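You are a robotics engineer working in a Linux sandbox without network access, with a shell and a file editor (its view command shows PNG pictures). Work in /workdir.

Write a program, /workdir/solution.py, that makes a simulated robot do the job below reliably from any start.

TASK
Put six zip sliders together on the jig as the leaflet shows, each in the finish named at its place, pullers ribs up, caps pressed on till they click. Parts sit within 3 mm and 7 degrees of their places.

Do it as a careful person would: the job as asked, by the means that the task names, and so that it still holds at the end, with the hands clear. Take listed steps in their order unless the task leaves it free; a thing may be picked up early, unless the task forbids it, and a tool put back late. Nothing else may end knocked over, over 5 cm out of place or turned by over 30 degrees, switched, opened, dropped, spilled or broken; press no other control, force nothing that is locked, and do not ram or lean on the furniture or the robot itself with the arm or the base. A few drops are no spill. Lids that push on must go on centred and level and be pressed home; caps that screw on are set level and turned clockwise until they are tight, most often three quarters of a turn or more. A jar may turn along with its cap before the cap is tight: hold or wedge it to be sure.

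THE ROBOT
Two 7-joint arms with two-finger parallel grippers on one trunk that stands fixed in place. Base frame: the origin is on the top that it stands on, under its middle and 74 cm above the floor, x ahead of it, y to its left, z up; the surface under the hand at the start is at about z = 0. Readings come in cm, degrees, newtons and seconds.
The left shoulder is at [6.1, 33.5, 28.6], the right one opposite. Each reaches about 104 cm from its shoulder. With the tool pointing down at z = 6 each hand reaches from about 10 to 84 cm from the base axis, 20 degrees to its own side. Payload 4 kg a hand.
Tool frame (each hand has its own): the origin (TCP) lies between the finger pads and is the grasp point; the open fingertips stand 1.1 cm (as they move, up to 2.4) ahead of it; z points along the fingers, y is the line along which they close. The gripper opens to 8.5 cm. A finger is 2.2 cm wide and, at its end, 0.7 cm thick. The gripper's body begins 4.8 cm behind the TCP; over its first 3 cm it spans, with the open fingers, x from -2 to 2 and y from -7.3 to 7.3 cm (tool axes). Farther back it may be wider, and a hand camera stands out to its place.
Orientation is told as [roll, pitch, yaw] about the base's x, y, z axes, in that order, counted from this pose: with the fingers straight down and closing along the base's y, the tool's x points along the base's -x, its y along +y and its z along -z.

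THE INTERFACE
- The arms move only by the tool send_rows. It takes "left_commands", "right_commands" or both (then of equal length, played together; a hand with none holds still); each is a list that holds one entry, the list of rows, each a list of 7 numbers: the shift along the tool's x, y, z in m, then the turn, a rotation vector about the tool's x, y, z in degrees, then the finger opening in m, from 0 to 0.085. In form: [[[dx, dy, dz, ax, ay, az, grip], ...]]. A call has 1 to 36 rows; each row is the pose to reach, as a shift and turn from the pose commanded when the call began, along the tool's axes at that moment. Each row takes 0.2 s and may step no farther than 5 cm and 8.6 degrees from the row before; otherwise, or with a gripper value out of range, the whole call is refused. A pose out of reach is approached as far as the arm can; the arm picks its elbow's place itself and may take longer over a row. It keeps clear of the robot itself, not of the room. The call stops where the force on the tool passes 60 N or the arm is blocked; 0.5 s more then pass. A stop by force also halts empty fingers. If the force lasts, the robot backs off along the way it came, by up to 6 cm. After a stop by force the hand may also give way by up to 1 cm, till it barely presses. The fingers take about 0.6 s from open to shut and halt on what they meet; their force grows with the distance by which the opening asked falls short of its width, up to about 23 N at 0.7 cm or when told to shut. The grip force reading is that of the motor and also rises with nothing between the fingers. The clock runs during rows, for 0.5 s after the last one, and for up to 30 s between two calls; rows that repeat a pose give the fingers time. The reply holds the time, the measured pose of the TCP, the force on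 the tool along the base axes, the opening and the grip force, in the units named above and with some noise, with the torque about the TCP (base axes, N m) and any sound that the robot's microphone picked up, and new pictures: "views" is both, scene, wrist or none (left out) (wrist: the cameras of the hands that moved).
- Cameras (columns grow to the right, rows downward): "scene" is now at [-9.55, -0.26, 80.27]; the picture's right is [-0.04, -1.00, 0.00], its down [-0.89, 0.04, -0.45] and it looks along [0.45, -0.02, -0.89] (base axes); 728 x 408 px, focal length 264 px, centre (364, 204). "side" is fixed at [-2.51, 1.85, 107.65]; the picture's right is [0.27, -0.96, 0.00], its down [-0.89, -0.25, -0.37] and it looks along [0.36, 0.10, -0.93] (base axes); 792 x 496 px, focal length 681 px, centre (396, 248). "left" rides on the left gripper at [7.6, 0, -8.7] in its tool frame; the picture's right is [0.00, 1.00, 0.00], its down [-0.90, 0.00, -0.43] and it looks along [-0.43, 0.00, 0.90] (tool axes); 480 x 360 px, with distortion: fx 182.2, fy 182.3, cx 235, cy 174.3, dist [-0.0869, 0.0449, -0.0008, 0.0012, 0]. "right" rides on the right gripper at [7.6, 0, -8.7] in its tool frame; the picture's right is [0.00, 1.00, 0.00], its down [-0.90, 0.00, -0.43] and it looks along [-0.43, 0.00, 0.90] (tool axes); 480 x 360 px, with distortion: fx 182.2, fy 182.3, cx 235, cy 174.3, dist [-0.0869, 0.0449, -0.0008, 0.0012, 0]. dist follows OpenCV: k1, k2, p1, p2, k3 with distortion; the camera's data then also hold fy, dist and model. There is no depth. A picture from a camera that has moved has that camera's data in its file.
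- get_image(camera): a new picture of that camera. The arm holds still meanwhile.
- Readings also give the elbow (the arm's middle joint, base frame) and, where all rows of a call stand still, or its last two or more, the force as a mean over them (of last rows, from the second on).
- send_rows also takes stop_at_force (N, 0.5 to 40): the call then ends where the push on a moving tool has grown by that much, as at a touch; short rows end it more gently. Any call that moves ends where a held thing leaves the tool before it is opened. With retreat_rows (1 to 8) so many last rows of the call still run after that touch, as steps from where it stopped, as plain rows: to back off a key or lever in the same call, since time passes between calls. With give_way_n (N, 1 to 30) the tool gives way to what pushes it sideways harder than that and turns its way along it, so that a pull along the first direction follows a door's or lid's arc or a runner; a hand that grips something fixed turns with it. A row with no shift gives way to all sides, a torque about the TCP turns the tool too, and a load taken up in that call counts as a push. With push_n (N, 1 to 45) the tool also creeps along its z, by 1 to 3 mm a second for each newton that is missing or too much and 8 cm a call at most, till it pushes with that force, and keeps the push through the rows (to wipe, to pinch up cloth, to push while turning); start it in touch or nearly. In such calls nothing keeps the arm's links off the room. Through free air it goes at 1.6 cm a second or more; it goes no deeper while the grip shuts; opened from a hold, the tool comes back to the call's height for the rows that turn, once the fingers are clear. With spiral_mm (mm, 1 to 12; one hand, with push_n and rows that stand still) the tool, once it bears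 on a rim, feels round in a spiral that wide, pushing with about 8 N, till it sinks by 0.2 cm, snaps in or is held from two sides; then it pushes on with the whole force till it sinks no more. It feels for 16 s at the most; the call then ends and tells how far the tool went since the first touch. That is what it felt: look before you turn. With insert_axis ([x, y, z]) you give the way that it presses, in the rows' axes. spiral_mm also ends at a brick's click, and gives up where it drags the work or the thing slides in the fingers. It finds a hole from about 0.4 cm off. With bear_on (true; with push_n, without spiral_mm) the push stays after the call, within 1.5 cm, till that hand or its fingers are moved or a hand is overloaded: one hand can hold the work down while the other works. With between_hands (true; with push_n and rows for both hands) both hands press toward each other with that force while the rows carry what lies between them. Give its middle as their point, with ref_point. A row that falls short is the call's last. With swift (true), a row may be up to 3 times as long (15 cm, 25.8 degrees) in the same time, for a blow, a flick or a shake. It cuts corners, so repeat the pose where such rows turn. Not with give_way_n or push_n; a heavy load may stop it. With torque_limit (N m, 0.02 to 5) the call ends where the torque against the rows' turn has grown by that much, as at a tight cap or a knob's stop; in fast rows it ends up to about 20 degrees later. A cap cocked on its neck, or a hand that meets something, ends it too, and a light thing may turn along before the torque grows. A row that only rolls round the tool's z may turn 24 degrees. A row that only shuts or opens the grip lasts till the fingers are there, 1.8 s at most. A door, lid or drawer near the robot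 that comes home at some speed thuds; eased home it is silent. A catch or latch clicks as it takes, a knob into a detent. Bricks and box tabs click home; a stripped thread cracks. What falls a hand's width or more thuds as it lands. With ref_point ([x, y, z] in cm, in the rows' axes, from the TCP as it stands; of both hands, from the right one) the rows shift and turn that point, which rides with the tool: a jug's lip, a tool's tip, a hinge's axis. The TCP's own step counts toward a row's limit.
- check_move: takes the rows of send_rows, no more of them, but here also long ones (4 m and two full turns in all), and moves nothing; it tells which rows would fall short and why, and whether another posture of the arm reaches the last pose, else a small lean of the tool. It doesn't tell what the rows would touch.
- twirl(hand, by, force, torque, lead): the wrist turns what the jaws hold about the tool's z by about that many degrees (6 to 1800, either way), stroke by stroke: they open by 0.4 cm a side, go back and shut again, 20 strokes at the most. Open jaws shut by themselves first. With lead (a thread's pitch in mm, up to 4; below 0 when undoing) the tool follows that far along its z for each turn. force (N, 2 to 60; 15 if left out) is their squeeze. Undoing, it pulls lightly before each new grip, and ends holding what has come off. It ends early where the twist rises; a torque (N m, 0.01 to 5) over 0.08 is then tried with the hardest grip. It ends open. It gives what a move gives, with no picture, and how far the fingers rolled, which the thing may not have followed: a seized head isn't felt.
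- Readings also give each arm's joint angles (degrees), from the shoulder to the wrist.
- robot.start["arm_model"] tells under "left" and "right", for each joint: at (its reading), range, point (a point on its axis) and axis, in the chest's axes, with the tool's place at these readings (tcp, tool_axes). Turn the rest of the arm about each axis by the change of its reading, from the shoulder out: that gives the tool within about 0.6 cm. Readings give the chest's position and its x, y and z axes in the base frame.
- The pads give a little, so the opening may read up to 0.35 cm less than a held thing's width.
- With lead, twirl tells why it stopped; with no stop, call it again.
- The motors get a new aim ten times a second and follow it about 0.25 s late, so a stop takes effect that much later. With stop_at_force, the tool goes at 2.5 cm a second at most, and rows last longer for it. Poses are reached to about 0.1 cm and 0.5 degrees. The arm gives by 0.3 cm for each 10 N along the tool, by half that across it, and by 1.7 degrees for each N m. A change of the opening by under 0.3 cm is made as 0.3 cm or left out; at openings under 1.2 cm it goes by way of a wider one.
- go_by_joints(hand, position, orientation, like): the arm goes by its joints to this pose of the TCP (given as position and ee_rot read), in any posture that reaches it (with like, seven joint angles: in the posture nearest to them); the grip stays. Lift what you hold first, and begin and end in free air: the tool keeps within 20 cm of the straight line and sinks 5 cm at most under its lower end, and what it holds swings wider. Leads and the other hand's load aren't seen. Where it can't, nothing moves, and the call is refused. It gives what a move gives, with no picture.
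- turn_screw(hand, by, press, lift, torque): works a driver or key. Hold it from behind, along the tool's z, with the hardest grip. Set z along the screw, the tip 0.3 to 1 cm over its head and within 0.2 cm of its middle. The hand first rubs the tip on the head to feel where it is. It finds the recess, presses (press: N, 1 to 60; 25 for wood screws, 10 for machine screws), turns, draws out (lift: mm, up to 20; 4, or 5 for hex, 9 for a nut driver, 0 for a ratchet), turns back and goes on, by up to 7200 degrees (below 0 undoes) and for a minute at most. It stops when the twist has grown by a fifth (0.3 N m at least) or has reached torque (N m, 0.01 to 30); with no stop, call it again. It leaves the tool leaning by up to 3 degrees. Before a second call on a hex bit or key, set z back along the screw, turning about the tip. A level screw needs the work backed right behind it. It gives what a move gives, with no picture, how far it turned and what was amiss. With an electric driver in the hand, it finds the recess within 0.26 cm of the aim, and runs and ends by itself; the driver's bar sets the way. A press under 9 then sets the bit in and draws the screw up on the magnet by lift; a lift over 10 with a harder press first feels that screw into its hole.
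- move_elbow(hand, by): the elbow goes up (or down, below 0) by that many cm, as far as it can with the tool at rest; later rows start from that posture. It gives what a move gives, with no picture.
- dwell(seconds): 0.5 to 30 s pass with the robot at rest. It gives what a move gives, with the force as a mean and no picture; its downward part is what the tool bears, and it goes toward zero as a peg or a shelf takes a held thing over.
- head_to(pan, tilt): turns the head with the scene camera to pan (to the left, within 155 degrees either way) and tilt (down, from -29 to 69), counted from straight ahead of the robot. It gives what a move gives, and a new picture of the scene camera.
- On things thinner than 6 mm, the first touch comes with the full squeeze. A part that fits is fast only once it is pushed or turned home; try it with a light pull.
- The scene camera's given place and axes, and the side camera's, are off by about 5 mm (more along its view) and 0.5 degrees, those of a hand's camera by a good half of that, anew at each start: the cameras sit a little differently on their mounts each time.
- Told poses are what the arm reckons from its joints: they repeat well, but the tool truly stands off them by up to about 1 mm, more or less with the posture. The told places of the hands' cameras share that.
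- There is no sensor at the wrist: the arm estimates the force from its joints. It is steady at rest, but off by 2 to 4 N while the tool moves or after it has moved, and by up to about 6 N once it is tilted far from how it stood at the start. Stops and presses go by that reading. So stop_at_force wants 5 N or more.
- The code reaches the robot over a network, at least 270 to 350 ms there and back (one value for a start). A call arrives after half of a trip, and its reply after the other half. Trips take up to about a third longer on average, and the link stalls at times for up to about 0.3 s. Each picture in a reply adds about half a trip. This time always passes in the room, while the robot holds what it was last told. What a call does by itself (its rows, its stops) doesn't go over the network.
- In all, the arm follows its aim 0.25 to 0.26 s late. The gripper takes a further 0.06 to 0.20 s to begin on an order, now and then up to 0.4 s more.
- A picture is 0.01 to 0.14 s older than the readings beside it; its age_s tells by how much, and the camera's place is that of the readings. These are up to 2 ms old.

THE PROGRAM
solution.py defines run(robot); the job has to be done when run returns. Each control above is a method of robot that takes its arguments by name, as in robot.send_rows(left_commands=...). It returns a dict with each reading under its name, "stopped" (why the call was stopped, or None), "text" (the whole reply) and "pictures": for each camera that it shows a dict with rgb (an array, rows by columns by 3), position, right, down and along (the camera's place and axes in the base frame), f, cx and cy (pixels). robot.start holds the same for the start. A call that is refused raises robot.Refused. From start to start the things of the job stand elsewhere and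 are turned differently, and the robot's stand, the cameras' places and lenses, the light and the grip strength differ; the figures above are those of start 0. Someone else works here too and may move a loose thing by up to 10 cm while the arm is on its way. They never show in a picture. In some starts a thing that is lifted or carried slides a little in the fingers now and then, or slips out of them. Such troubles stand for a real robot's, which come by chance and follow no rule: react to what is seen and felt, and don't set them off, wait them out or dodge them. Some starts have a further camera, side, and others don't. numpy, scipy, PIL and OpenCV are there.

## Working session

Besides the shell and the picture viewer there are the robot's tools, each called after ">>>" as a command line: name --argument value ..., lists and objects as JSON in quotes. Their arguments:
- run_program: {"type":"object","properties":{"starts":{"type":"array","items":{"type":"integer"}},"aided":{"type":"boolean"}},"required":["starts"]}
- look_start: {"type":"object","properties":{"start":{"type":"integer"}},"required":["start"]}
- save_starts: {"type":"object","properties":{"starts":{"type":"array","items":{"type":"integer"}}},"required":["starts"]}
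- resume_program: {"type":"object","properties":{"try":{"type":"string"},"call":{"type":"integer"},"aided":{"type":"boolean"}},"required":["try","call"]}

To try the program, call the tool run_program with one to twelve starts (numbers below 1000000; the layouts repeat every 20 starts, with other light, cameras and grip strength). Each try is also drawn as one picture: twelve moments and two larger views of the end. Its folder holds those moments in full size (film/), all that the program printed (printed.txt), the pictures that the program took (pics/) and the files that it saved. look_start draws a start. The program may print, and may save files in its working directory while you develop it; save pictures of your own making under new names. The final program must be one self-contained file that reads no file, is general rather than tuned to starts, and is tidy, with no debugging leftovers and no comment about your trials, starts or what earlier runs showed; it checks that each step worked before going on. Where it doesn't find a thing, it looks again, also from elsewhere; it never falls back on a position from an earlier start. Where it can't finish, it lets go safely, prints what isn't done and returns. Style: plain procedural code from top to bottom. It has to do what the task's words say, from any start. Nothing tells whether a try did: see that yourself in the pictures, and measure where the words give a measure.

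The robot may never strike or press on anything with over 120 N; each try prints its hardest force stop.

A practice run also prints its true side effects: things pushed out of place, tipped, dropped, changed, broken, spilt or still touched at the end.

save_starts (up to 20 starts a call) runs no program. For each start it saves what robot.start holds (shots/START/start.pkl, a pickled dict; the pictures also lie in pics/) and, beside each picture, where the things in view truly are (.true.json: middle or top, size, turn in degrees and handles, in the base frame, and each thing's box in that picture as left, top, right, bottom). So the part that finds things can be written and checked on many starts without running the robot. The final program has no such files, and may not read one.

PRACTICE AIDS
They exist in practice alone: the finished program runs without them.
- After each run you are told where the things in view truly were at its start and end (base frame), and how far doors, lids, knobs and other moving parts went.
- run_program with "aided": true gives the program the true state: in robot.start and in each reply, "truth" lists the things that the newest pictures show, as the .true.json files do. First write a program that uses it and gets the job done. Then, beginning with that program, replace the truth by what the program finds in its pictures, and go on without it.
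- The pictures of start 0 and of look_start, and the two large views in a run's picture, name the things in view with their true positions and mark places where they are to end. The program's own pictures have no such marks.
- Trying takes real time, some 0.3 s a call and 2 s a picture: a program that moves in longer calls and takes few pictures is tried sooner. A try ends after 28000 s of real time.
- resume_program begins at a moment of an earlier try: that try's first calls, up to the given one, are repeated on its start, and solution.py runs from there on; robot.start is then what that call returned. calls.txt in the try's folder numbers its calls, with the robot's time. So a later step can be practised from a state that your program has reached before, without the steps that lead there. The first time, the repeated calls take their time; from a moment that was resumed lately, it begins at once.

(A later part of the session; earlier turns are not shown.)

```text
truly, at the start (base frame, cm): gold slider body middle [47.9, 27.6, 1.4], turned 43.0 degrees; gold slider puller middle [44.5, 1.2, 1.9], turned -93.0 degrees; black slider body middle [27.5, 31.9, 0.8], turned 132.0 degrees; black slider puller middle [44.5, -19.6, 1.9], turned -92.0 degrees; silver slider body middle [19.5, 4.1, 1.3], turned -154.0 degrees; silver slider puller middle [44.5, 6.6, 1.9], turned -88.0 degrees; black slider body middle [44.6, 17.8, 1.7], turned -134.0 degrees; black slider puller middle [44.5, -3.8, 1.9], turned -89.0 degrees; silver slider body middle [21.5, 15.1, 1.7], turned -34.0 degrees; silver slider puller middle [44.5, -14.1, 1.9], turned -87.0 degrees; gold slider body middle [40.2, 32.2, 0.8], turned -68.0 degrees; gold slider puller middle [44.5, -9.1, 1.9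], turned -91.0 degrees; gold slider cap middle [38.3, -29.3, 1.3], turned -173.0 degrees; black slider cap middle [23.5, -36.5, 1.3], turned 68.0 degrees; silver slider cap middle [34.5, -35.3, 1.3], turned -93.0 degrees; black slider cap middle [29.9, -26.0, 1.3], turned 102.0 degrees
truly, at the end (base frame, cm): gold slider body middle [31.1, -20.5, 2.7], turned -90.0 degrees; gold slider puller middle [33.8, -20.5, 3.2], turned -89.0 degrees; black slider body middle [31.1, -9.3, 2.7], turned -90.0 degrees; black slider puller middle [33.7, -9.3, 3.2], turned -90.0 degrees; silver slider body middle [31.0, -14.9, 2.7], turned -89.0 degrees; silver slider puller middle [33.6, -3.7, 3.2], turned -89.0 degrees; black slider body middle [31.1, 1.9, 2.7], turned -90.0 degrees; black slider puller middle [33.6, 1.8, 3.2], turned -89.0 degrees; silver slider body middle [31.1, -3.7, 2.7], turned -90.0 degrees; silver slider puller middle [33.6, -14.9, 3.2], turned -90.0 degrees; gold slider body middle [30.9, 7.5, 2.7], turned -90.0 degrees; gold slider puller middle [33.6, 7.5, 3.2], turned -90.0 degrees; gold slider cap middle [30.7, 7.5, 3.4], turned 91.0 degrees; black slider cap middle [30.8, -9.3, 3.4], turned 90.0 degrees; silver slider cap middle [30.7, -14.9, 3.4], turned 91.0 degrees; black slider cap middle [30.8, 1.9, 3.4], turned 90.0 degrees
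 [27.22, -6.56, 2.34] y180 t0
  check 0.13 [0.73]
  shut c411 [23.77, -35.92, 3.7] F [0.4, 2.4, -0.6] w 2.09 
  put down c414 [27.26, -5.93, 4.68] F [0.6, 1.7, -1.1] w 2.09 
  again p158 [27.3, -6.6] black cap [27.35, -6.55, 2.31] y-0 t0 flat s3.0 tr2.0 [0.55, 0.58, 0.63] [0.0, -0.8] T[b [-0.05, -0.05, -0.01] y-180 t0]
PLAN t1077 c419 3 black cap [27.35, -6.55, 2.31] y-0 t0 right w0.9 o2.5 cost 0.2 lean 0 FIT
  check 0.04 [0.71]
  shut c423 [27.39, -6.51, 4.57] F [-0.7, -1.4, 0.0] w 0.92 
  set (0, 0) 0.44 c429 [30.96, -9.35, 6.1] F [-0.7, -1.1, 7.5] w 0.92 
  press 0.30: 0.10 c434 [30.96, -9.34, 6.31] F [-1.6, -4.2, 13.3] w 0.0 
  press 0.70: -0.01 c435 [30.95, -9.39, 6.2] F [-2.7, -3.2, 18.8] w 0.0 SNAP
PLAN t1110 c436 4 silver cap [34.45, -35.24, 1.31] y175 t0 right w0.9 o2.5 cost 6.3 lean 0 stop [27.2, -14.96, 2.34] y180 t0
  check 0.11 [0.65]
  shut c440 [34.5, -35.24, 3.52] F [-0.6, -1.7, -0.5] w 0.92 
  put down c443 [27.17, -14.92, 4.57] F [-1.3, -0.6, 0.7] w 0.92 
  again p163 [27.1, -14.9] silver cap [27.17, -15.0, 2.31] y179 t0 flat s3.3 tr1.9 [0.49, 0.66, 0.51] [0.0, 0.4] T[s [0.03, 0.0, -0.01] y0 t0]
PLAN t1138 c448 4 silver cap [27.17, -15.0, 2.31] y179 t0 right w0.9 o2.5 cost 2.7 lean 0 FIT
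  holder [-0.01  0.02  0.  ] [0.44 0.44 0.45]
  seat p166 body [-0.03, 0.07, 0.0] [0.0, -0.0, 1.7] s4.8 [0.61, 0.58, 0.61] T[s [0.09, -0.01, 0.0] y0 t0]
  seat p166 puller [-0.05, -0.06, -0.0] [0.4, 0.8, 0.5] s10.4 [0.68, 0.7, 0.46] T[s [0.01, 0.09, 0.06] y0 t0]
  check 0.06 [0.66]
  shut c456 [27.28, -14.97, 4.5] F [0.5, -1.3, 1.8] w 0.92 
  set (0, 0) 0.16 c463 [30.7, -14.84, 5.75] F [-0.6, -0.2, 4.3] w 0.92 
  press 0.30: 0.10 c468 [30.8, -14.92, 6.31] F [-0.9, -2.9, 11.8] w 0.0 
  press 0.70: 0.00 c469 [30.81, -14.92, 6.21] F [-3.1, -4.2, 21.3] w 0.0 SNAP
PLAN t1189 c470 5 gold cap [45.42, -38.05, 1.31] y68 t0 right w0.9 o2.5 cost 0.4 lean 0 FIT
  holder [-0.01  0.01  0.  ] [0.44 0.3  0.25]
  seat p170 body [-0.0, 0.03, 0.0] [-0.0, 0.0, -2.2] s5.0 [0.73, 0.85, 0.53] T[g [0.08, 0.04, 0.0] y0 t0]
  seat p170 puller [0.08, 0.05, 0.0] [0.7, 2.7, 1.3] s10.6 [0.76, 0.71, 0.63] T[g [0.06, 0.01, 0.06] y1 t0]
  check 0.05 [0.75]
  shut c478 [45.42, -38.11, 3.52] F [0.4, -1.0, 1.3] w 0.92 
  set (0, 0) 0.44 c484 [30.74, -20.52, 6.05] F [-3.3, 1.8, 13.1] w 0.92 
  press 0.30: 0.12 c489 [30.79, -20.59, 6.33] F [-0.9, -1.9, 12.7] w 0.0 
  press 0.70: -0.03 c490 [30.78, -20.58, 6.18] F [-2.7, -4.9, 22.3] w 0.0 SNAP
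END t 1236.5 calls 491 pictures 172 cpu 61 MB 336

start 78: the program ran to its end; ended at 2121 s after 770 calls; force stops 0; side effects: none; picture: runs/025_start78/film.png
truly, at the start (base frame, cm): gold slider body middle [43.2, 27.2, 1.7], turned 49.0 degrees; gold slider puller middle [39.5, 11.2, 1.9], turned -93.0 degrees; black slider body middle [23.2, 34.9, 1.7], turned 99.0 degrees; black slider puller middle [39.5, -9.6, 1.9], turned -92.0 degrees; silver slider body middle [41.2, 34.0, 1.7], turned -37.0 degrees; silver slider puller middle [39.5, 16.6, 1.9], turned -88.0 degrees; black slider body middle [30.9, 27.4, 1.7], turned 118.0 degrees; black slider puller middle [39.5, 6.2, 1.9], turned -89.0 degrees; silver slider body middle [17.7, 26.7, 1.7], turned -71.0 degrees; silver slider puller middle [39.5, -4.1, 1.9], turned -87.0 degrees; gold slider body middle [30.2, 37.3, 1.4], turned 109.0 degrees; gold slider puller middle [39.5, 0.9, 1.9], turned -91.0 degrees; gold slider cap middle [34.6, -21.2, 1.3], turned 65.0 degrees; black slider cap middle [17.4, -26.0, 1.3], turned 14.0 degrees; silver slider cap middle [26.7, -25.4, 1.3], turned 86.0 degrees; black slider cap middle [25.8, -16.9, 1.3], turned 112.0 degrees
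truly, at the end (base frame, cm): gold slider body middle [25.9, 17.5, 2.7], turned -90.0 degrees; gold slider puller middle [28.6, 17.5, 3.2], turned -90.0 degrees; black slider body middle [26.0, 0.7, 2.7], turned -90.0 degrees; black slider puller middle [28.6, 0.7, 3.2], turned -90.0 degrees; silver slider body middle [26.0, -4.9, 2.7], turned -90.0 degrees; silver slider puller middle [28.7, -4.9, 3.2], turned -90.0 degrees; black slider body middle [25.9, 11.9, 2.7], turned -90.0 degrees; black slider puller middle [28.6, 11.9, 3.2], turned -89.0 degrees; silver slider body middle [26.0, 6.3, 2.7], turned -90.0 degrees; silver slider puller middle [28.7, 6.4, 3.2], turned -90.0 degrees; gold slider body middle [26.0, -10.5, 2.7], turned -90.0 degrees; gold slider puller middle [28.7, -10.5, 3.2], turned -90.0 degrees; gold slider cap middle [25.8, -10.5, 3.4], turned 90.0 degrees; black slider cap middle [25.8, 0.7, 3.6], turned -89.0 degrees; silver slider cap middle [25.8, 6.3, 3.4], turned -90.0 degrees; black slider cap middle [25.7, 11.9, 3.4], turned 90.0 degrees
 p266 [22.1, -7.8] gold cap [22.29, -7.49, 2.32] y149 t90 LEAN s2.8 tr1.6 [0.51, 0.64, 0.71] [1.4, -0.1] T[g [0.01, -0.01, 0.08] y-20 t90]
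PLAN t1954 c711 5 gold cap [22.29, -7.49, 2.32] y149 t90 right w2.1 o3.2 cost 24.1 lean 0 stop [22.16, -7.74, 2.57] y-150 t25
  by joints left [31.9, 26.3, 71.5, 107.7, -27.2, 66.0, 29.0]
  check 0.23 [0.63]
  shut c718 [22.6, -6.9, 4.37] F [-0.8, 0.8, 1.8] w 2.08 
  !! call 720 right [22.87, -7.8, 5.82] aim [23.0, -9.1, 4.9] stopped in row 19 (right hand): the arm was blocked (upper arm on some ['the right upper arm leant on something, up to 62 N']
  elbow right [-34.6, 72.6, -59.0, 132.5, 11.6, 20.8, 94.4]
  !! call 722 right [22.86, -7.81, 7.62] aim [22.8, -7.8, 7.6] None ['right hand out of reach, approached as far as the arm can: row 1']
  elbow now [-3.3, 50.5, -11.3, 133.6, -63.1, 47.6, 173.2]
  put down c724 [22.58, -6.96, 4.42] F [-0.8, 0.0, 0.7] w 2.08 
  elbow right [118.2, 25.1, 57.1, 141.5, -42.5, 31.6, -45.6]
  !! call 729 right [12.43, -9.14, 8.52] aim [12.4, -9.2, 8.5] None ['right hand out of reach, approached as far as the arm can: row 1']
  elbow now [103.9, 20.0, 36.6, 141.1, -28.1, 25.4, -63.0]
  again p270 [22.2, -7.5] gold cap [22.2, -7.54, 2.32] y148 t90 LEAN s3.3 tr1.8 [0.35, 0.77, 0.6] [1.1, -0.0] T[g [0.0, 0.04, 0.08] y-20 t90]
PLAN t2014 c730 5 gold cap [22.2, -7.54, 2.32] y148 t90 left w2.1 o3.2 cost 26.8 lean 30 stop [22.16, -7.74, 2.86] y-150 t30
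  check 0.06 [0.79]
  shut c736 [22.55, -6.94, 4.67] F [1.4, 0.1, 0.4] w 2.08 
  put down c739 [23.02, -9.23, 4.55] F [1.5, 1.2, -0.4] w 2.08 
  again p274 [22.2, -7.8] gold cap [22.41, -8.06, 2.31] y31 t0 flat s2.5 tr1.4 [0.68, 0.75, 0.76] [1.5, -0.2] T[g [-0.01, -0.04, -0.01] y-150 t0]
PLAN t2057 c745 5 gold cap [22.41, -8.06, 2.31] y31 t0 right w0.9 o1.5 cost 3.7 lean 0 FIT
  holder [ 0.1   0.01 -0.  ] [0.41 0.39 0.29]
  seat p277 body [-0.01, 0.05, 0.0] [-0.0, -0.0, 1.5] s5.9 [0.78, 0.85, 0.49] T[g [-0.09, -0.03, 0.0] y0 t0]
  seat p277 puller [-0.02, 0.03, 0.0] [-0.1, 2.1, 0.5] s10.1 [0.77, 0.68, 0.74] T[g [-0.01, -0.02, 0.06] y0 t0]
  check 0.1 [0.74]
  shut c755 [22.4, -8.06, 4.54] F [0.0, 1.7, -1.0] w 0.92 
  set (0, 0) 0.43 c761 [25.82, -10.49, 6.06] F [-0.7, -0.6, 10.7] w 0.92 
  press 0.30: 0.09 c766 [25.88, -10.38, 6.3] F [-0.9, -0.5, 12.2] w 0.0 
  press 0.70: 0.00 c767 [25.9, -10.41, 6.21] F [-2.6, -2.3, 21.4] w 0.0 SNAP
END t 2114.6 calls 768 pictures 279 cpu 140 MB 341
  by joints right [23.6, 20.6, 56.1, 107.2, -19.3, 62.3, 20.3]

start 79: the program ran to its end; ended at 1308 s after 510 calls; force stops 0; side effects: none; picture: runs/025_start79/film.png
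truly, at the start (base frame, cm): gold slider body middle [35.4, 18.1, 1.7], turned 58.0 degrees; gold slider puller middle [44.5, 1.2, 1.9], turned -93.0 degrees; black slider body middle [34.1, 32.7, 0.8], turned -116.0 degrees; black slider puller middle [44.5, -19.6, 1.9], turned -92.0 degrees; silver slider body middle [46.8, 16.4, 1.7], turned 151.0 degrees; silver slider puller middle [44.5, 6.6, 1.9], turned -88.0 degrees; black slider body middle [43.0, 23.6, 1.7], turned -141.0 degrees; black slider puller middle [44.5, -3.8, 1.9], turned -89.0 degrees; silver slider body middle [23.2, 27.3, 1.3], turned -88.0 degrees; silver slider puller middle [44.5, -14.1, 1.9], turned -87.0 degrees; gold slider body middle [27.4, 32.2, 0.8], turned 54.0 degrees; gold slider puller middle [44.5, -9.1, 1.9], turned -91.0 degrees; gold slider cap middle [42.0, -29.1, 1.3], turned -83.0 degrees; black slider cap middle [22.8, -44.9, 0.4], turned -132.0 degrees; silver slider cap middle [35.6, -40.1, 1.0], turned 8.0 degrees; black slider cap middle [34.5, -29.1, 1.3], turned -79.0 degrees
truly, at the end (base frame, cm): gold slider body middle [30.9, 7.5, 2.7], turned -90.0 degrees; gold slider puller middle [33.6, 7.6, 3.2], turned -90.0 degrees; black slider body middle [31.0, -9.3, 2.7], turned -90.0 degrees; black slider puller middle [33.7, -9.3, 3.2], turned -90.0 degrees; silver slider body middle [31.1, -3.7, 2.7], turned -90.0 degrees; silver slider puller middle [33.6, -14.9, 3.2], turned -90.0 degrees; black slider body middle [31.0, 1.9, 2.7], turned -90.0 degrees; black slider puller middle [33.7, 2.0, 3.2], turned -91.0 degrees; silver slider body middle [31.0, -14.9, 2.7], turned -89.0 degrees; silver slider puller middle [33.7, -3.7, 3.2], turned -90.0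 degrees; gold slider body middle [31.1, -20.5, 2.7], turned -91.0 degrees; gold slider puller middle [33.7, -20.4, 3.2], turned -90.0 degrees; gold slider cap middle [30.6, 7.5, 3.4], turned 90.0 degrees; black slider cap middle [30.7, -9.3, 3.4], turned 90.0 degrees; silver slider cap middle [30.7, -14.9, 3.4], turned -90.0 degrees; black slider cap middle [30.8, 1.9, 3.4], turned -90.0 degrees
5, 13.2] w 0.0 
  press 0.70: 0.01 c421 [30.86, -3.59, 6.22] F [-2.4, -1.7, 20.2] w 0.0 SNAP
PLAN t1098 c422 3 black cap [22.82, -44.96, 0.41] y137 t0 right w0.9 o2.5 cost 12.5 lean 10 stop [27.23, -9.24, 2.34] y-180 t0
  check 0.02 [0.8]
  shut c426 [23.1, -45.22, 2.77] F [1.6, -0.9, 2.8] w 0.92 
  put down c430 [27.72, -9.26, 4.66] F [-0.9, -0.4, 2.1] w 0.92 
  again p181 [27.3, -9.3] black cap [27.28, -9.24, 2.31] y178 t0 flat s3.0 tr2.0 [0.61, 0.58, 0.64] [-0.0, -0.8] T[b [0.02, -0.06, -0.01] y0 t0]
PLAN t1130 c435 3 black cap [27.28, -9.24, 2.31] y178 t0 right w0.9 o2.5 cost 2.3 lean 0 FIT
  check 0.06 [0.79]
  shut c440 [27.31, -9.25, 4.51] F [-0.2, 1.4, 0.9] w 0.92 
  set (0, 0) 0.15 c447 [30.85, -9.27, 5.74] F [0.3, 0.7, 3.7] w 0.92 
  press 0.30: 0.13 c452 [30.91, -9.25, 6.34] F [0.3, -0.3, 11.6] w 0.0 
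  press 0.70: -0.02 c453 [30.92, -9.27, 6.19] F [-0.7, -1.1, 20.2] w 0.0 SNAP
PLAN t1173 c454 4 silver cap [35.59, -40.11, 0.94] y101 t32 right w0.9 o2.5 cost 12.6 lean 31 stop [27.24, -14.84, 2.34] y-180 t0
  check 0.13 [0.75]
  shut c458 [35.5, -41.33, 2.96] F [0.6, -0.6, 2.2] w 0.92 
  put down c461 [27.22, -14.93, 4.68] F [1.9, 0.0, 1.3] w 0.92 
  again p186 [27.3, -14.9] silver cap [27.36, -14.89, 2.3] y-179 t0 flat s3.6 tr2.0 [0.61, 0.67, 0.53] [-0.0, 0.5] T[s [-0.06, -0.01, 0.0] y-179 t0]
PLAN t1205 c466 4 silver cap [27.36, -14.89, 2.3] y-179 t0 left w0.9 o2.5 cost 2.7 lean 0 FIT
  check 0.06 [0.54]
  shut c472 [27.34, -14.94, 4.45] F [0.8, 0.5, -1.2] w 0.92 
  set (0, 0) 0.13 c479 [30.72, -14.86, 5.68] F [0.5, 1.3, 2.2] w 0.92 
  press 0.30: 0.12 c484 [30.82, -14.89, 6.33] F [1.8, 2.4, 7.9] w 0.0 
  press 0.70: 0.09 c485 [30.83, -14.91, 6.3] F [0.3, 3.9, 14.9] w 0.0 
  press 0.95: -0.01 c486 [30.81, -14.89, 6.2] F [-0.5, 5.8, 17.7] w 0.0 SNAP
PLAN t1253 c487 5 gold cap [41.33, -37.19, 1.31] y98 t0 right w0.9 o2.5 cost 1.1 lean 0 FIT
  holder [ 0.01 -0.07  0.  ] [0.44 0.42 0.37]
  seat p190 body [-0.02, 0.04, 0.0] [0.0, -0.0, -1.5] s5.8 [0.71, 0.72, 0.56] T[g [-0.0, -0.04, 0.0] y0 t0]
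  seat p190 puller [0.03, 0.04, 0.0] [-0.9, 2.0, 0.6] s12.0 [0.75, 0.76, 0.64] T[g [-0.06, 0.03, 0.06] y0 t0]
  check 0.05 [0.83]
  shut c496 [41.34, -37.25, 3.56] F [-0.2, -1.2, 2.1] w 0.92 
  set (0, 0) 0.11 c502 [30.8, -20.48, 5.76] F [-0.1, 0.7, 7.8] w 0.92 
  press 0.30: 0.12 c507 [30.9, -20.42, 6.33] F [-1.6, -0.4, 15.3] w 0.0 
  press 0.70: -0.01 c508 [30.87, -20.44, 6.2] F [-2.9, -0.3, 23.7] w 0.0 SNAP
END t 1304.8 calls 509 pictures 192 cpu 70 MB 407
```

```bash
cd /workdir; ls; wc -l src/*; cat src/a_head.py src/b_see.py
```

```text
__pycache__
bench
bench.pkl
bench2.pkl
bm0.py
bm1.py
bm2.py
bm3.py
bm4.py
bm5.py
build.py
cal_body.py
cal_jig.py
cal_post.py
cal_pul.py
dev.py
dev2.py
devlog.py
dv.py
e0.py
e1.py
e10.py
e11.py
e12.py
e2.py
e3.py
e4.py
e5.py
e6.py
e7.py
e8.py
e9.py
ed.py
geo.py
ident.pkl
jigfit.pkl
jigs.pkl
lib0.py
lv.py
m1.py
m2.py
mkb.py
mkres.py
mont.py
mounts.pkl
partpos.pkl
pics
runs
shots
solution.py
src
src_v1
src_v2
src_v3
start0
t1.py
t10.py
t11.py
t12.py
t13.py
t14.py
t15.py
t16.py
t17.py
t18.py
t19.py
t2.py
t20.py
t21.py
t22.py
t23.py
t24.py
t25.py
t26.py
t27.py
t3.py
t4.py
t5.py
t6.py
t7.py
t8.py
t9.py
truth.py
v
x1.py
x2.py
  177 src/a_head.py
  146 src/b_see.py
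   75 src/c_find.py
  296 src/d_parts.py
  232 src/e_move.py
   96 src/f_stock.py
  200 src/g_plan.py
  341 src/h_work.py
   93 src/z_run.py
 1656 total
"""Puts six zip sliders together on the jig, in the order that the leaflet shows.

Lengths are in cm and angles in degrees. A pose is a 4 x 4 matrix in the base frame.
The jig's frame lies on its plate, at the holders' stops, with x along the holders.
The board's frame is where the jig's was at first; the plate can slide on the board.
A part's frame lies on its underside, with x the way it points on the jig.
"""
import math
from contextlib import suppress
from itertools import permutations, product
from types import SimpleNamespace

import cv2
import numpy as np
from scipy import ndimage
from scipy.spatial.transform import Rotation

HANDS = ("left", "right")
DOWN = np.diag([-1.0, 1.0, -1.0])
CAMERA_AT = np.array([7.6, 0.0, -8.7])
CAMERA_AXES = np.array([[0.0, 1.0, 0.0], [-0.9031, 0.0, -0.4294], [-0.4294, 0.0, 0.9031]]).T

BOARD_TOP, RAIL_TOP, PLATE_TOP = 0.9, 1.8, 1.9
BOARD = (-11.75, 17.2, -32.95, 32.95)
PLATE = (-8.95, 4.35, -17.05, 17.05)
RAILS = [(x - 0.28, x + 0.28, -14.9, 14.9) for x in (10.45, 13.85)]
HOLDER_YS = 5.6 * (2.5 - np.arange(6))
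KINDS = ("body", "puller", "cap")
SEAT = {"body": (-1.75, 0.0, 0.0), "puller": (0.875, 0.0, 1.1), "cap": (-1.99, 0.0, 1.1)}
LABEL_X, LANE_X, RACK_X = -8.05, -5.6, 11.9
CELL = 0.05
TIME_ALLOWED = 2500


# ---------------------------------------------------------------- geometry

def frame(position=(0, 0, 0), axes=np.eye(3)):
    pose = np.eye(4)
    pose[:3, :3], pose[:3, 3] = axes, position
    return pose


def turn(x=0.0, y=0.0, z=0.0):
    return Rotation.from_rotvec([x, y, z], degrees=True).as_matrix()


def apply(pose, points):
    return np.asarray(points, float) @ pose[:3, :3].T + pose[:3, 3]


def undo(pose, points):
    return (np.asarray(points, float) - pose[:3, 3]) @ pose[:3, :3]


def apply_all(poses, points):
    return poses[:, None, :3, 3] + points @ poses[:, :3, :3].transpose(0, 2, 1)


def shifted(pose, x=0.0, y=0.0, z=0.0):
    return frame((x, y, z)) @ pose


def unit(vectors):
    return vectors / np.maximum(np.linalg.norm(vectors, axis=-1, keepdims=True), 1e-9)


def wrap(angle):
    return (angle + 180.0) % 360.0 - 180.0


def heading(vector):
    return np.degrees(np.arctan2(vector[1], vector[0]))


def angle_between(a, b):
    return np.degrees(np.arccos(np.clip(np.dot(unit(np.asarray(a)), unit(np.asarray(b))), -1, 1)))


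def apart(a, b):
    """Distance between two points, seen from above."""
    return np.hypot(a[0] - b[0], a[1] - b[1])


def box_corners(xs, ys, zs):
    return np.array(list(product(xs, ys, zs)), float)


# ---------------------------------------------------------------- shapes

def rect(x0, x1, y0, y1):
    return np.array([(x0, y0), (x1, y0), (x1, y1), (x0, y1)], float)


def mirrored(half):
    half = np.array(half, float)
    return np.vstack([half * (1, -1), half[::-1]])


def along_line(a, b, spacing):
    count = max(1, round(np.linalg.norm(b - a) / spacing))
    return a + (np.arange(count)[:, None] + 0.5) / count * (b - a)


def inside(shape, points):
    cells = ((points - shape.low) / CELL).astype(int)
    return shape.filled.take(np.ravel_multi_index(tuple(np.moveaxis(cells, -1, 0)), shape.filled.shape, mode="clip"))


def solid(slabs, spacing=0.2):
    """A shape made of slabs (bottom, top, outline, holes...): its voxels and points along its edges."""
    blocks = [np.array([(x, y, z) for x, y in outline for z in (z0, z1)]) for z0, z1, outline, *_ in slabs]
    corners = np.vstack(blocks)
    low, high = corners.min(0), corners.max(0)
    shape = SimpleNamespace(low=low - 4 * CELL, middle=(low + high) / 2, size=high - low, blocks=blocks)
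    shape.filled = np.zeros(np.ceil(shape.size / CELL + 8).astype(int), bool)
    edges = []
    for z0, z1, *rings in slabs:
        layer = np.zeros(4 * np.array(shape.filled.shape[:2]), np.uint8)
        cv2.fillPoly(layer, [np.round((ring - shape.low[:2])[:, ::-1] / CELL * 4).astype(np.int32) for ring in rings], 1)
        first, last = np.round((np.array([z0, z1]) - shape.low[2]) / CELL).astype(int)
        shape.filled[layer[2::4, 2::4] > 0, first:last] = True
        for ring in rings:
            for before, a, b in zip(np.roll(ring, 1, 0), ring, np.roll(ring, -1, 0)):
                edges += [(np.append(a, z), np.append(b, z)) for z in (z0, z1)]
                if angle_between(a - before, b - a) > 60:
                    edges.append((np.append(a, z0), np.append(a, z1)))
    points, tangents = [], []
    for a, b in edges:
        line, tangent = along_line(a, b, spacing), unit(b - a)
        across = np.array([1.0, 0, 0]) if tangent[2] else np.cross(tangent, (0, 0, 1))
        around = [0.06 * (i * across + j * np.cross(tangent, across)) for i, j in product((-1, 1), repeat=2)]
        real = inside(shape, line[:, None] + around).sum(1) % 2 == 1
        points += list(line[real])
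        tangents += [(b - a) / len(line)] * real.sum()
    shape.points, shape.tangents = np.array(points), np.array(tangents)
    return shape


def holder_slabs(y):
    return [(0.33, 0.77, rect(-2.25, 0.0, y - 0.6, y + 0.6)), (0.0, 0.77, rect(0.0, 2.2, y - 0.74, y + 0.74)),
            (0.0, 1.1, rect(2.2, 3.6, y - 1.2, y + 1.2)),
            (1.1, 1.55, rect(2.2, 3.6, y - 1.2, y - 1.0)), (1.1, 1.55, rect(2.2, 3.6, y + 1.0, y + 1.2))]


BODY_OUTLINE = mirrored([(-1.7, 0.68), (-1.3, 1.04), (-0.9, 1.17), (-0.5, 1.12), (-0.1, 1.0), (0.3, 0.87), (1.7, 0.86)])
PULLER_OUTLINE = mirrored([(-3.0, 0.85), (2.4, 0.85), (2.75, 0.77), (3.0, 0.46)])
PULLER_WINDOW = rect(-2.73, -1.6, -0.595, 0.595)
CAP_OUTLINE = rect(-1.0, 1.0, -0.41, 0.41)
SHAPES = {
    "body": solid([(0.0, 0.27, BODY_OUTLINE), (0.84, 1.1, BODY_OUTLINE), (0.27, 0.84, rect(-1.62, -0.7, -0.31, 0.31)),
                   (0.27, 0.84, rect(0.31, 1.7, 0.72, 0.86)), (0.27, 0.84, rect(0.31, 1.7, -0.86, -0.72)),
                   (1.1, 1.6, rect(-1.08, -0.56, -0.245, 0.245)), (1.1, 1.6, rect(0.085, 0.605, -0.245, 0.245))]),
    "puller": solid([(0.0, 0.28, PULLER_OUTLINE, PULLER_WINDOW, rect(2.33, 2.56, -0.34, 0.34))]),
    "cap": solid([(0.65, 0.8, CAP_OUTLINE), (0.41, 0.65, CAP_OUTLINE, rect(-0.86, 0.86, -0.27, 0.27))]
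                 + [(0.0, 0.41, rect(*xs, *ys)) for xs in ((-1.0, -0.31), (0.31, 1.0)) for ys in ((-0.41, -0.27), (0.27, 0.41))]
                 + [(0.0, 0.41, rect(*xs, -0.3, 0.3)) for xs in ((-1.0, -0.86), (0.86, 1.0))], 0.15),
}
HOLDERS = solid([slab for y in (-5.6, 0, 5.6) for slab in holder_slabs(y)], 0.25)
JIG = solid([(-1.0, 0.0, rect(*PLATE))] + [slab for y in HOLDER_YS for slab in holder_slabs(y)], 0.35)


def tip_depth(opening):
    """How far the fingertips stand ahead of the TCP."""
    return np.sqrt(5.7 ** 2 - (opening / 2 - 0.63) ** 2) - 3.285


def wire(paths, spacing):
    """A shape that is only lines, and hides nothing."""
    lines = [along_line(a, b, spacing) for path in map(np.array, paths) for a, b in zip(path, path[1:])]
    return SimpleNamespace(points=np.vstack(lines), tangents=np.vstack([np.gradient(line, axis=0) for line in lines]),
                           middle=np.zeros(3), low=np.zeros(3), filled=np.zeros((1, 1, 1), bool))


OPEN_PADS = wire([np.array(path) * (1, side, 1) for side in (1, -1) for path in (
    [(-1.09, 4.26, -1.4), (-1.09, 4.26, 1.08), (0.85, 4.26, 1.08), (0.85, 5.07, 1.08), (0.85, 5.07, 0.4)],
    [(0.85, 4.56, 1.08), (0.85, 4.56, -2.41), (0.85, 5.07, -2.41)])], 0.15)
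LEAFLET = wire([[(23.3, -21, 5.7), (19.2, -21, -1.2), (19.2, 21, -1.2), (23.3, 21, 5.7)]], 0.4)


# ---------------------------------------------------------------- pictures

CONTRASTS = np.array([[40, 40, 40], [185, -185, 0], [120, 120, -240]], np.float32)
BLOOM = 0.012  # blur draws an edge toward its dark side, by this many pixels for each unit of contrast


def project(view, points):
    local = undo(view.pose, points)
    return local[..., :2] / np.maximum(local[..., 2:], 0.5) * view.focal + view.centre


def paint(view, mask, points, value):
    """Fills the outline that these points have in the picture."""
    hull = cv2.convexHull(np.round(8 * project(view, points)).astype(np.int32))
    cv2.fillConvexPoly(mask, hull, value, shift=3)


def sample(image, pixels):
    pixels = pixels.astype(np.float32)
    values = cv2.remap(image, pixels.reshape(-1, pixels.shape[-2], 2), None, cv2.INTER_LINEAR)
    return values.reshape(pixels.shape[:-1] + image.shape[2:])


def gradients(image):
    return [cv2.Scharr(image, -1, dx, 1 - dx) / 32 for dx in (1, 0)]


def make_view(picture, tool, mount, opening):
    """A hand camera's picture without distortion, with its gradients and the part that the hand leaves free."""
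    view = SimpleNamespace(pose=tool @ mount, focal=picture["f"], centre=np.array([picture["cx"], picture["cy"]]))
    lens = np.array([[picture["f"], 0, picture["cx"]], [0, picture["fy"], picture["cy"]], [0, 0, 1]])
    straight = lens.copy()
    straight[1, 1] = picture["f"]
    size = picture["rgb"].shape[1::-1]
    source = cv2.initUndistortRectifyMap(lens, np.array(picture["dist"]), None, straight, size, cv2.CV_32FC2)[0]
    view.rgb = cv2.remap(picture["rgb"], source, None, cv2.INTER_CUBIC, borderMode=cv2.BORDER_REPLICATE)
    view.grey = cv2.GaussianBlur(view.rgb.mean(2, dtype=np.float32), (0, 0), 0.7)
    view.du, view.dv = gradients(cv2.GaussianBlur(np.log(view.rgb + np.float32(20)) @ CONTRASTS.T, (0, 0), 0.7))
    view.grain = 1.0 + 1.8 * np.median(np.linalg.norm(view.du, axis=2))
    view.free = ((source > 3) & (source < np.array(size) - 4)).all(2).astype(np.float32)
    tip, half = tip_depth(opening), opening / 2
    blocks = [box_corners((-3.9, 3.9), (-7.5, 7.5), (-9.5, -7.0)), box_corners((-2.1, 2.1), (-7.5, 7.5), (-7.0, -4.6))]
    for side in (-1, 1):
        blocks += [box_corners((-1.2, 1.2), (side * (half - 0.1), side * (half + 0.9)), (tip - 3.9, tip + 0.1)),
                   box_corners((-1.0, 1.0), (side * (half + 0.7), side * (half + 1.7)), (tip - 3.9, tip - 0.6)),
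                   np.vstack([box_corners((-1.6, 1.6), (side * half, side * (half + 3.4)), [tip - 3.2]),
                              box_corners((-2.1, 2.1), (side * 0.4, side * 7.6), [-5.5])])]
    for block in blocks:
        paint(view, view.free, apply(tool, block), 0)
    return view


# ---------------------------------------------------------------- fitting shapes to pictures

def in_sight(shape, pose, view, hides, anywhere=False):
    """The edge points of a shape that a view shows, with what each one counts for."""
    points, eye = apply(pose, shape.points), view.pose[:3, 3]
    pixels = project(view, points)
    free = np.flatnonzero((sample(view.free, pixels) > 0.9) | anywhere)
    toward = unit(eye - points[free])[:, None] * np.geomspace(0.12, 4.0, 22)[:, None]
    local = toward @ pose[:3, :3]
    clear = ~inside(shape, shape.points[free, None] + local).any(1)
    clear[clear] = ~hides(points[free[clear], None] + toward[clear])
    seen = free[clear]
    outline = ~inside(shape, shape.points[seen, None] - local[clear, 1:]).any(1)
    strokes = project(view, points[seen] + shape.tangents[seen] @ pose[:3, :3].T) - pixels[seen]
    lengths, ways = np.linalg.norm(strokes, axis=1), unit(strokes)
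    normals = ways[:, ::-1] * (1, -1)
    along, across, parallel = (a.astype(np.float32) @ b.T.astype(np.float32) for a, b in ((ways, pixels[seen]), (normals, pixels[seen]), (ways, ways)))
    along = 1 - np.abs(along - along.diagonal()[:, None]) / np.maximum(lengths, 0.1).astype(np.float32)
    across = 1 - np.square((across - across.diagonal()[:, None]) / 2.1)
    crowd = (np.maximum(along, 0) * np.maximum(across, 0) * np.square(np.square(parallel))).sum(1)
    return SimpleNamespace(seen=seen, weights=lengths / np.maximum(crowd, 1), outline=outline, normals=normals)


def nearest_edges(view, pixels, normals, reach):
    """For each point, the offset along its normal of the picture's best edge, and how good that edge is (0 to 1)."""
    offsets = np.arange(-2.4 * reach - 0.6, 2.4 * reach + 0.9, 0.6)
    spots = pixels[:, None] + offsets[:, None] * normals[:, None]
    aside = normals[:, None, ::-1] * (2, -2)
    du, dv = (sum(sample(image, spots + k * aside) for k in (-1, 0, 1)) / 3 for image in (view.du, view.dv))
    nu, nv = normals[:, 0, None, None], normals[:, 1, None, None]
    rise = du * nu + dv * nv
    across, along = np.linalg.norm(rise, axis=2), np.linalg.norm(du * nv - dv * nu, axis=2)
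    left, mid, right = across[:, :-2], across[:, 1:-1], across[:, 2:]
    where = offsets[1:-1] + 0.3 * np.clip((right - left) / np.maximum(2 * mid - left - right, 1e-6), -1, 1)
    where = where + np.clip(BLOOM * rise[:, 1:-1, 0], -1, 1)
    strength = np.maximum(mid - 1.3 * along[:, 1:-1], 0) * (mid >= left) * (mid >= right)
    merit = strength / (strength + view.grain) * np.exp(-0.5 * (where / reach) ** 2)
    best = np.arange(len(merit)), merit.argmax(1)
    return where[best], merit[best]


def motion(arms):
    """How points move with a shift (cm) and a turn (degrees) about the place that their arms start from."""
    spins = np.radians(np.cross(np.eye(3), arms[:, None])).transpose(0, 2, 1)
    return np.concatenate([np.broadcast_to(np.eye(3), spins.shape), spins], axis=2)


def fit(shape, pose, views, slack, hides, reaches=(3.0, 2.0, 1.4, 1.0, 0.8), floor=None):
    """Moves a shape till its edges lie on those of the pictures.

    slack: how far it may go along and about the base's axes. floor: heights that it has to rest on.
    Gives its pose, a score to compare with other fits, and for each view the share of its outline that was found.
    """
    stiffness, moved = np.diag(1 / np.square(slack)), np.zeros(6)
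    for reach in reaches:
        sights = [(view, in_sight(shape, pose, view, hides)) for view in views]
        for _ in range(2):
            middle = apply(pose, shape.middle)
            matrix, pull = stiffness.copy(), -stiffness @ moved
            for view, sight in sights:
                if len(sight.seen):
                    points = apply(pose, shape.points[sight.seen])
                    pixels = project(view, points)
                    offsets, merit = nearest_edges(view, pixels, sight.normals, reach)
                    slope = np.column_stack([sight.normals, -((pixels - view.centre) * sight.normals).sum(1) / view.focal])
                    slope = slope @ view.pose[:3, :3].T * view.focal / undo(view.pose, points)[:, 2:]
                    rows = np.einsum("ni,nij->nj", slope, motion(points - middle))
                    weighted = rows.T * sight.weights * merit ** 2 * 0.5 / reach
                    matrix, pull = matrix + weighted @ rows, pull + weighted @ offsets
            if floor:
                points = apply(pose, shape.points)
                gaps = points[:, 2] - floor(points)
                row = motion(points[[gaps.argmin()]] - middle)[0, 2]
                matrix, pull = matrix + 60 * np.outer(row, row), pull - 60 * row * np.clip(gaps.min(), -0.3, 0.3)
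            step = np.linalg.solve(matrix, pull)
            pose = frame(middle + step[:3], turn(*step[3:])) @ frame(-middle) @ pose
            moved += step
    score, shares = 0.0, []
    for view in views:
        sight = in_sight(shape, pose, view, hides)
        if not sight.outline.any():
            shares.append(0.0)
            continue
        merit = nearest_edges(view, project(view, apply(pose, shape.points[sight.seen])), sight.normals, 0.9)[1]
        scale = np.linalg.norm(apply(pose, shape.middle) - view.pose[:3, 3]) / view.focal
        score += scale * sight.weights @ (merit - np.where(sight.outline, 0.3, 0.2))
        shares.append(np.average(merit[sight.outline], weights=sight.weights[sight.outline] + 1e-6))
    return SimpleNamespace(pose=pose, score=score, shares=shares)


def nothing(rays):
    return np.zeros(len(rays), bool)
```

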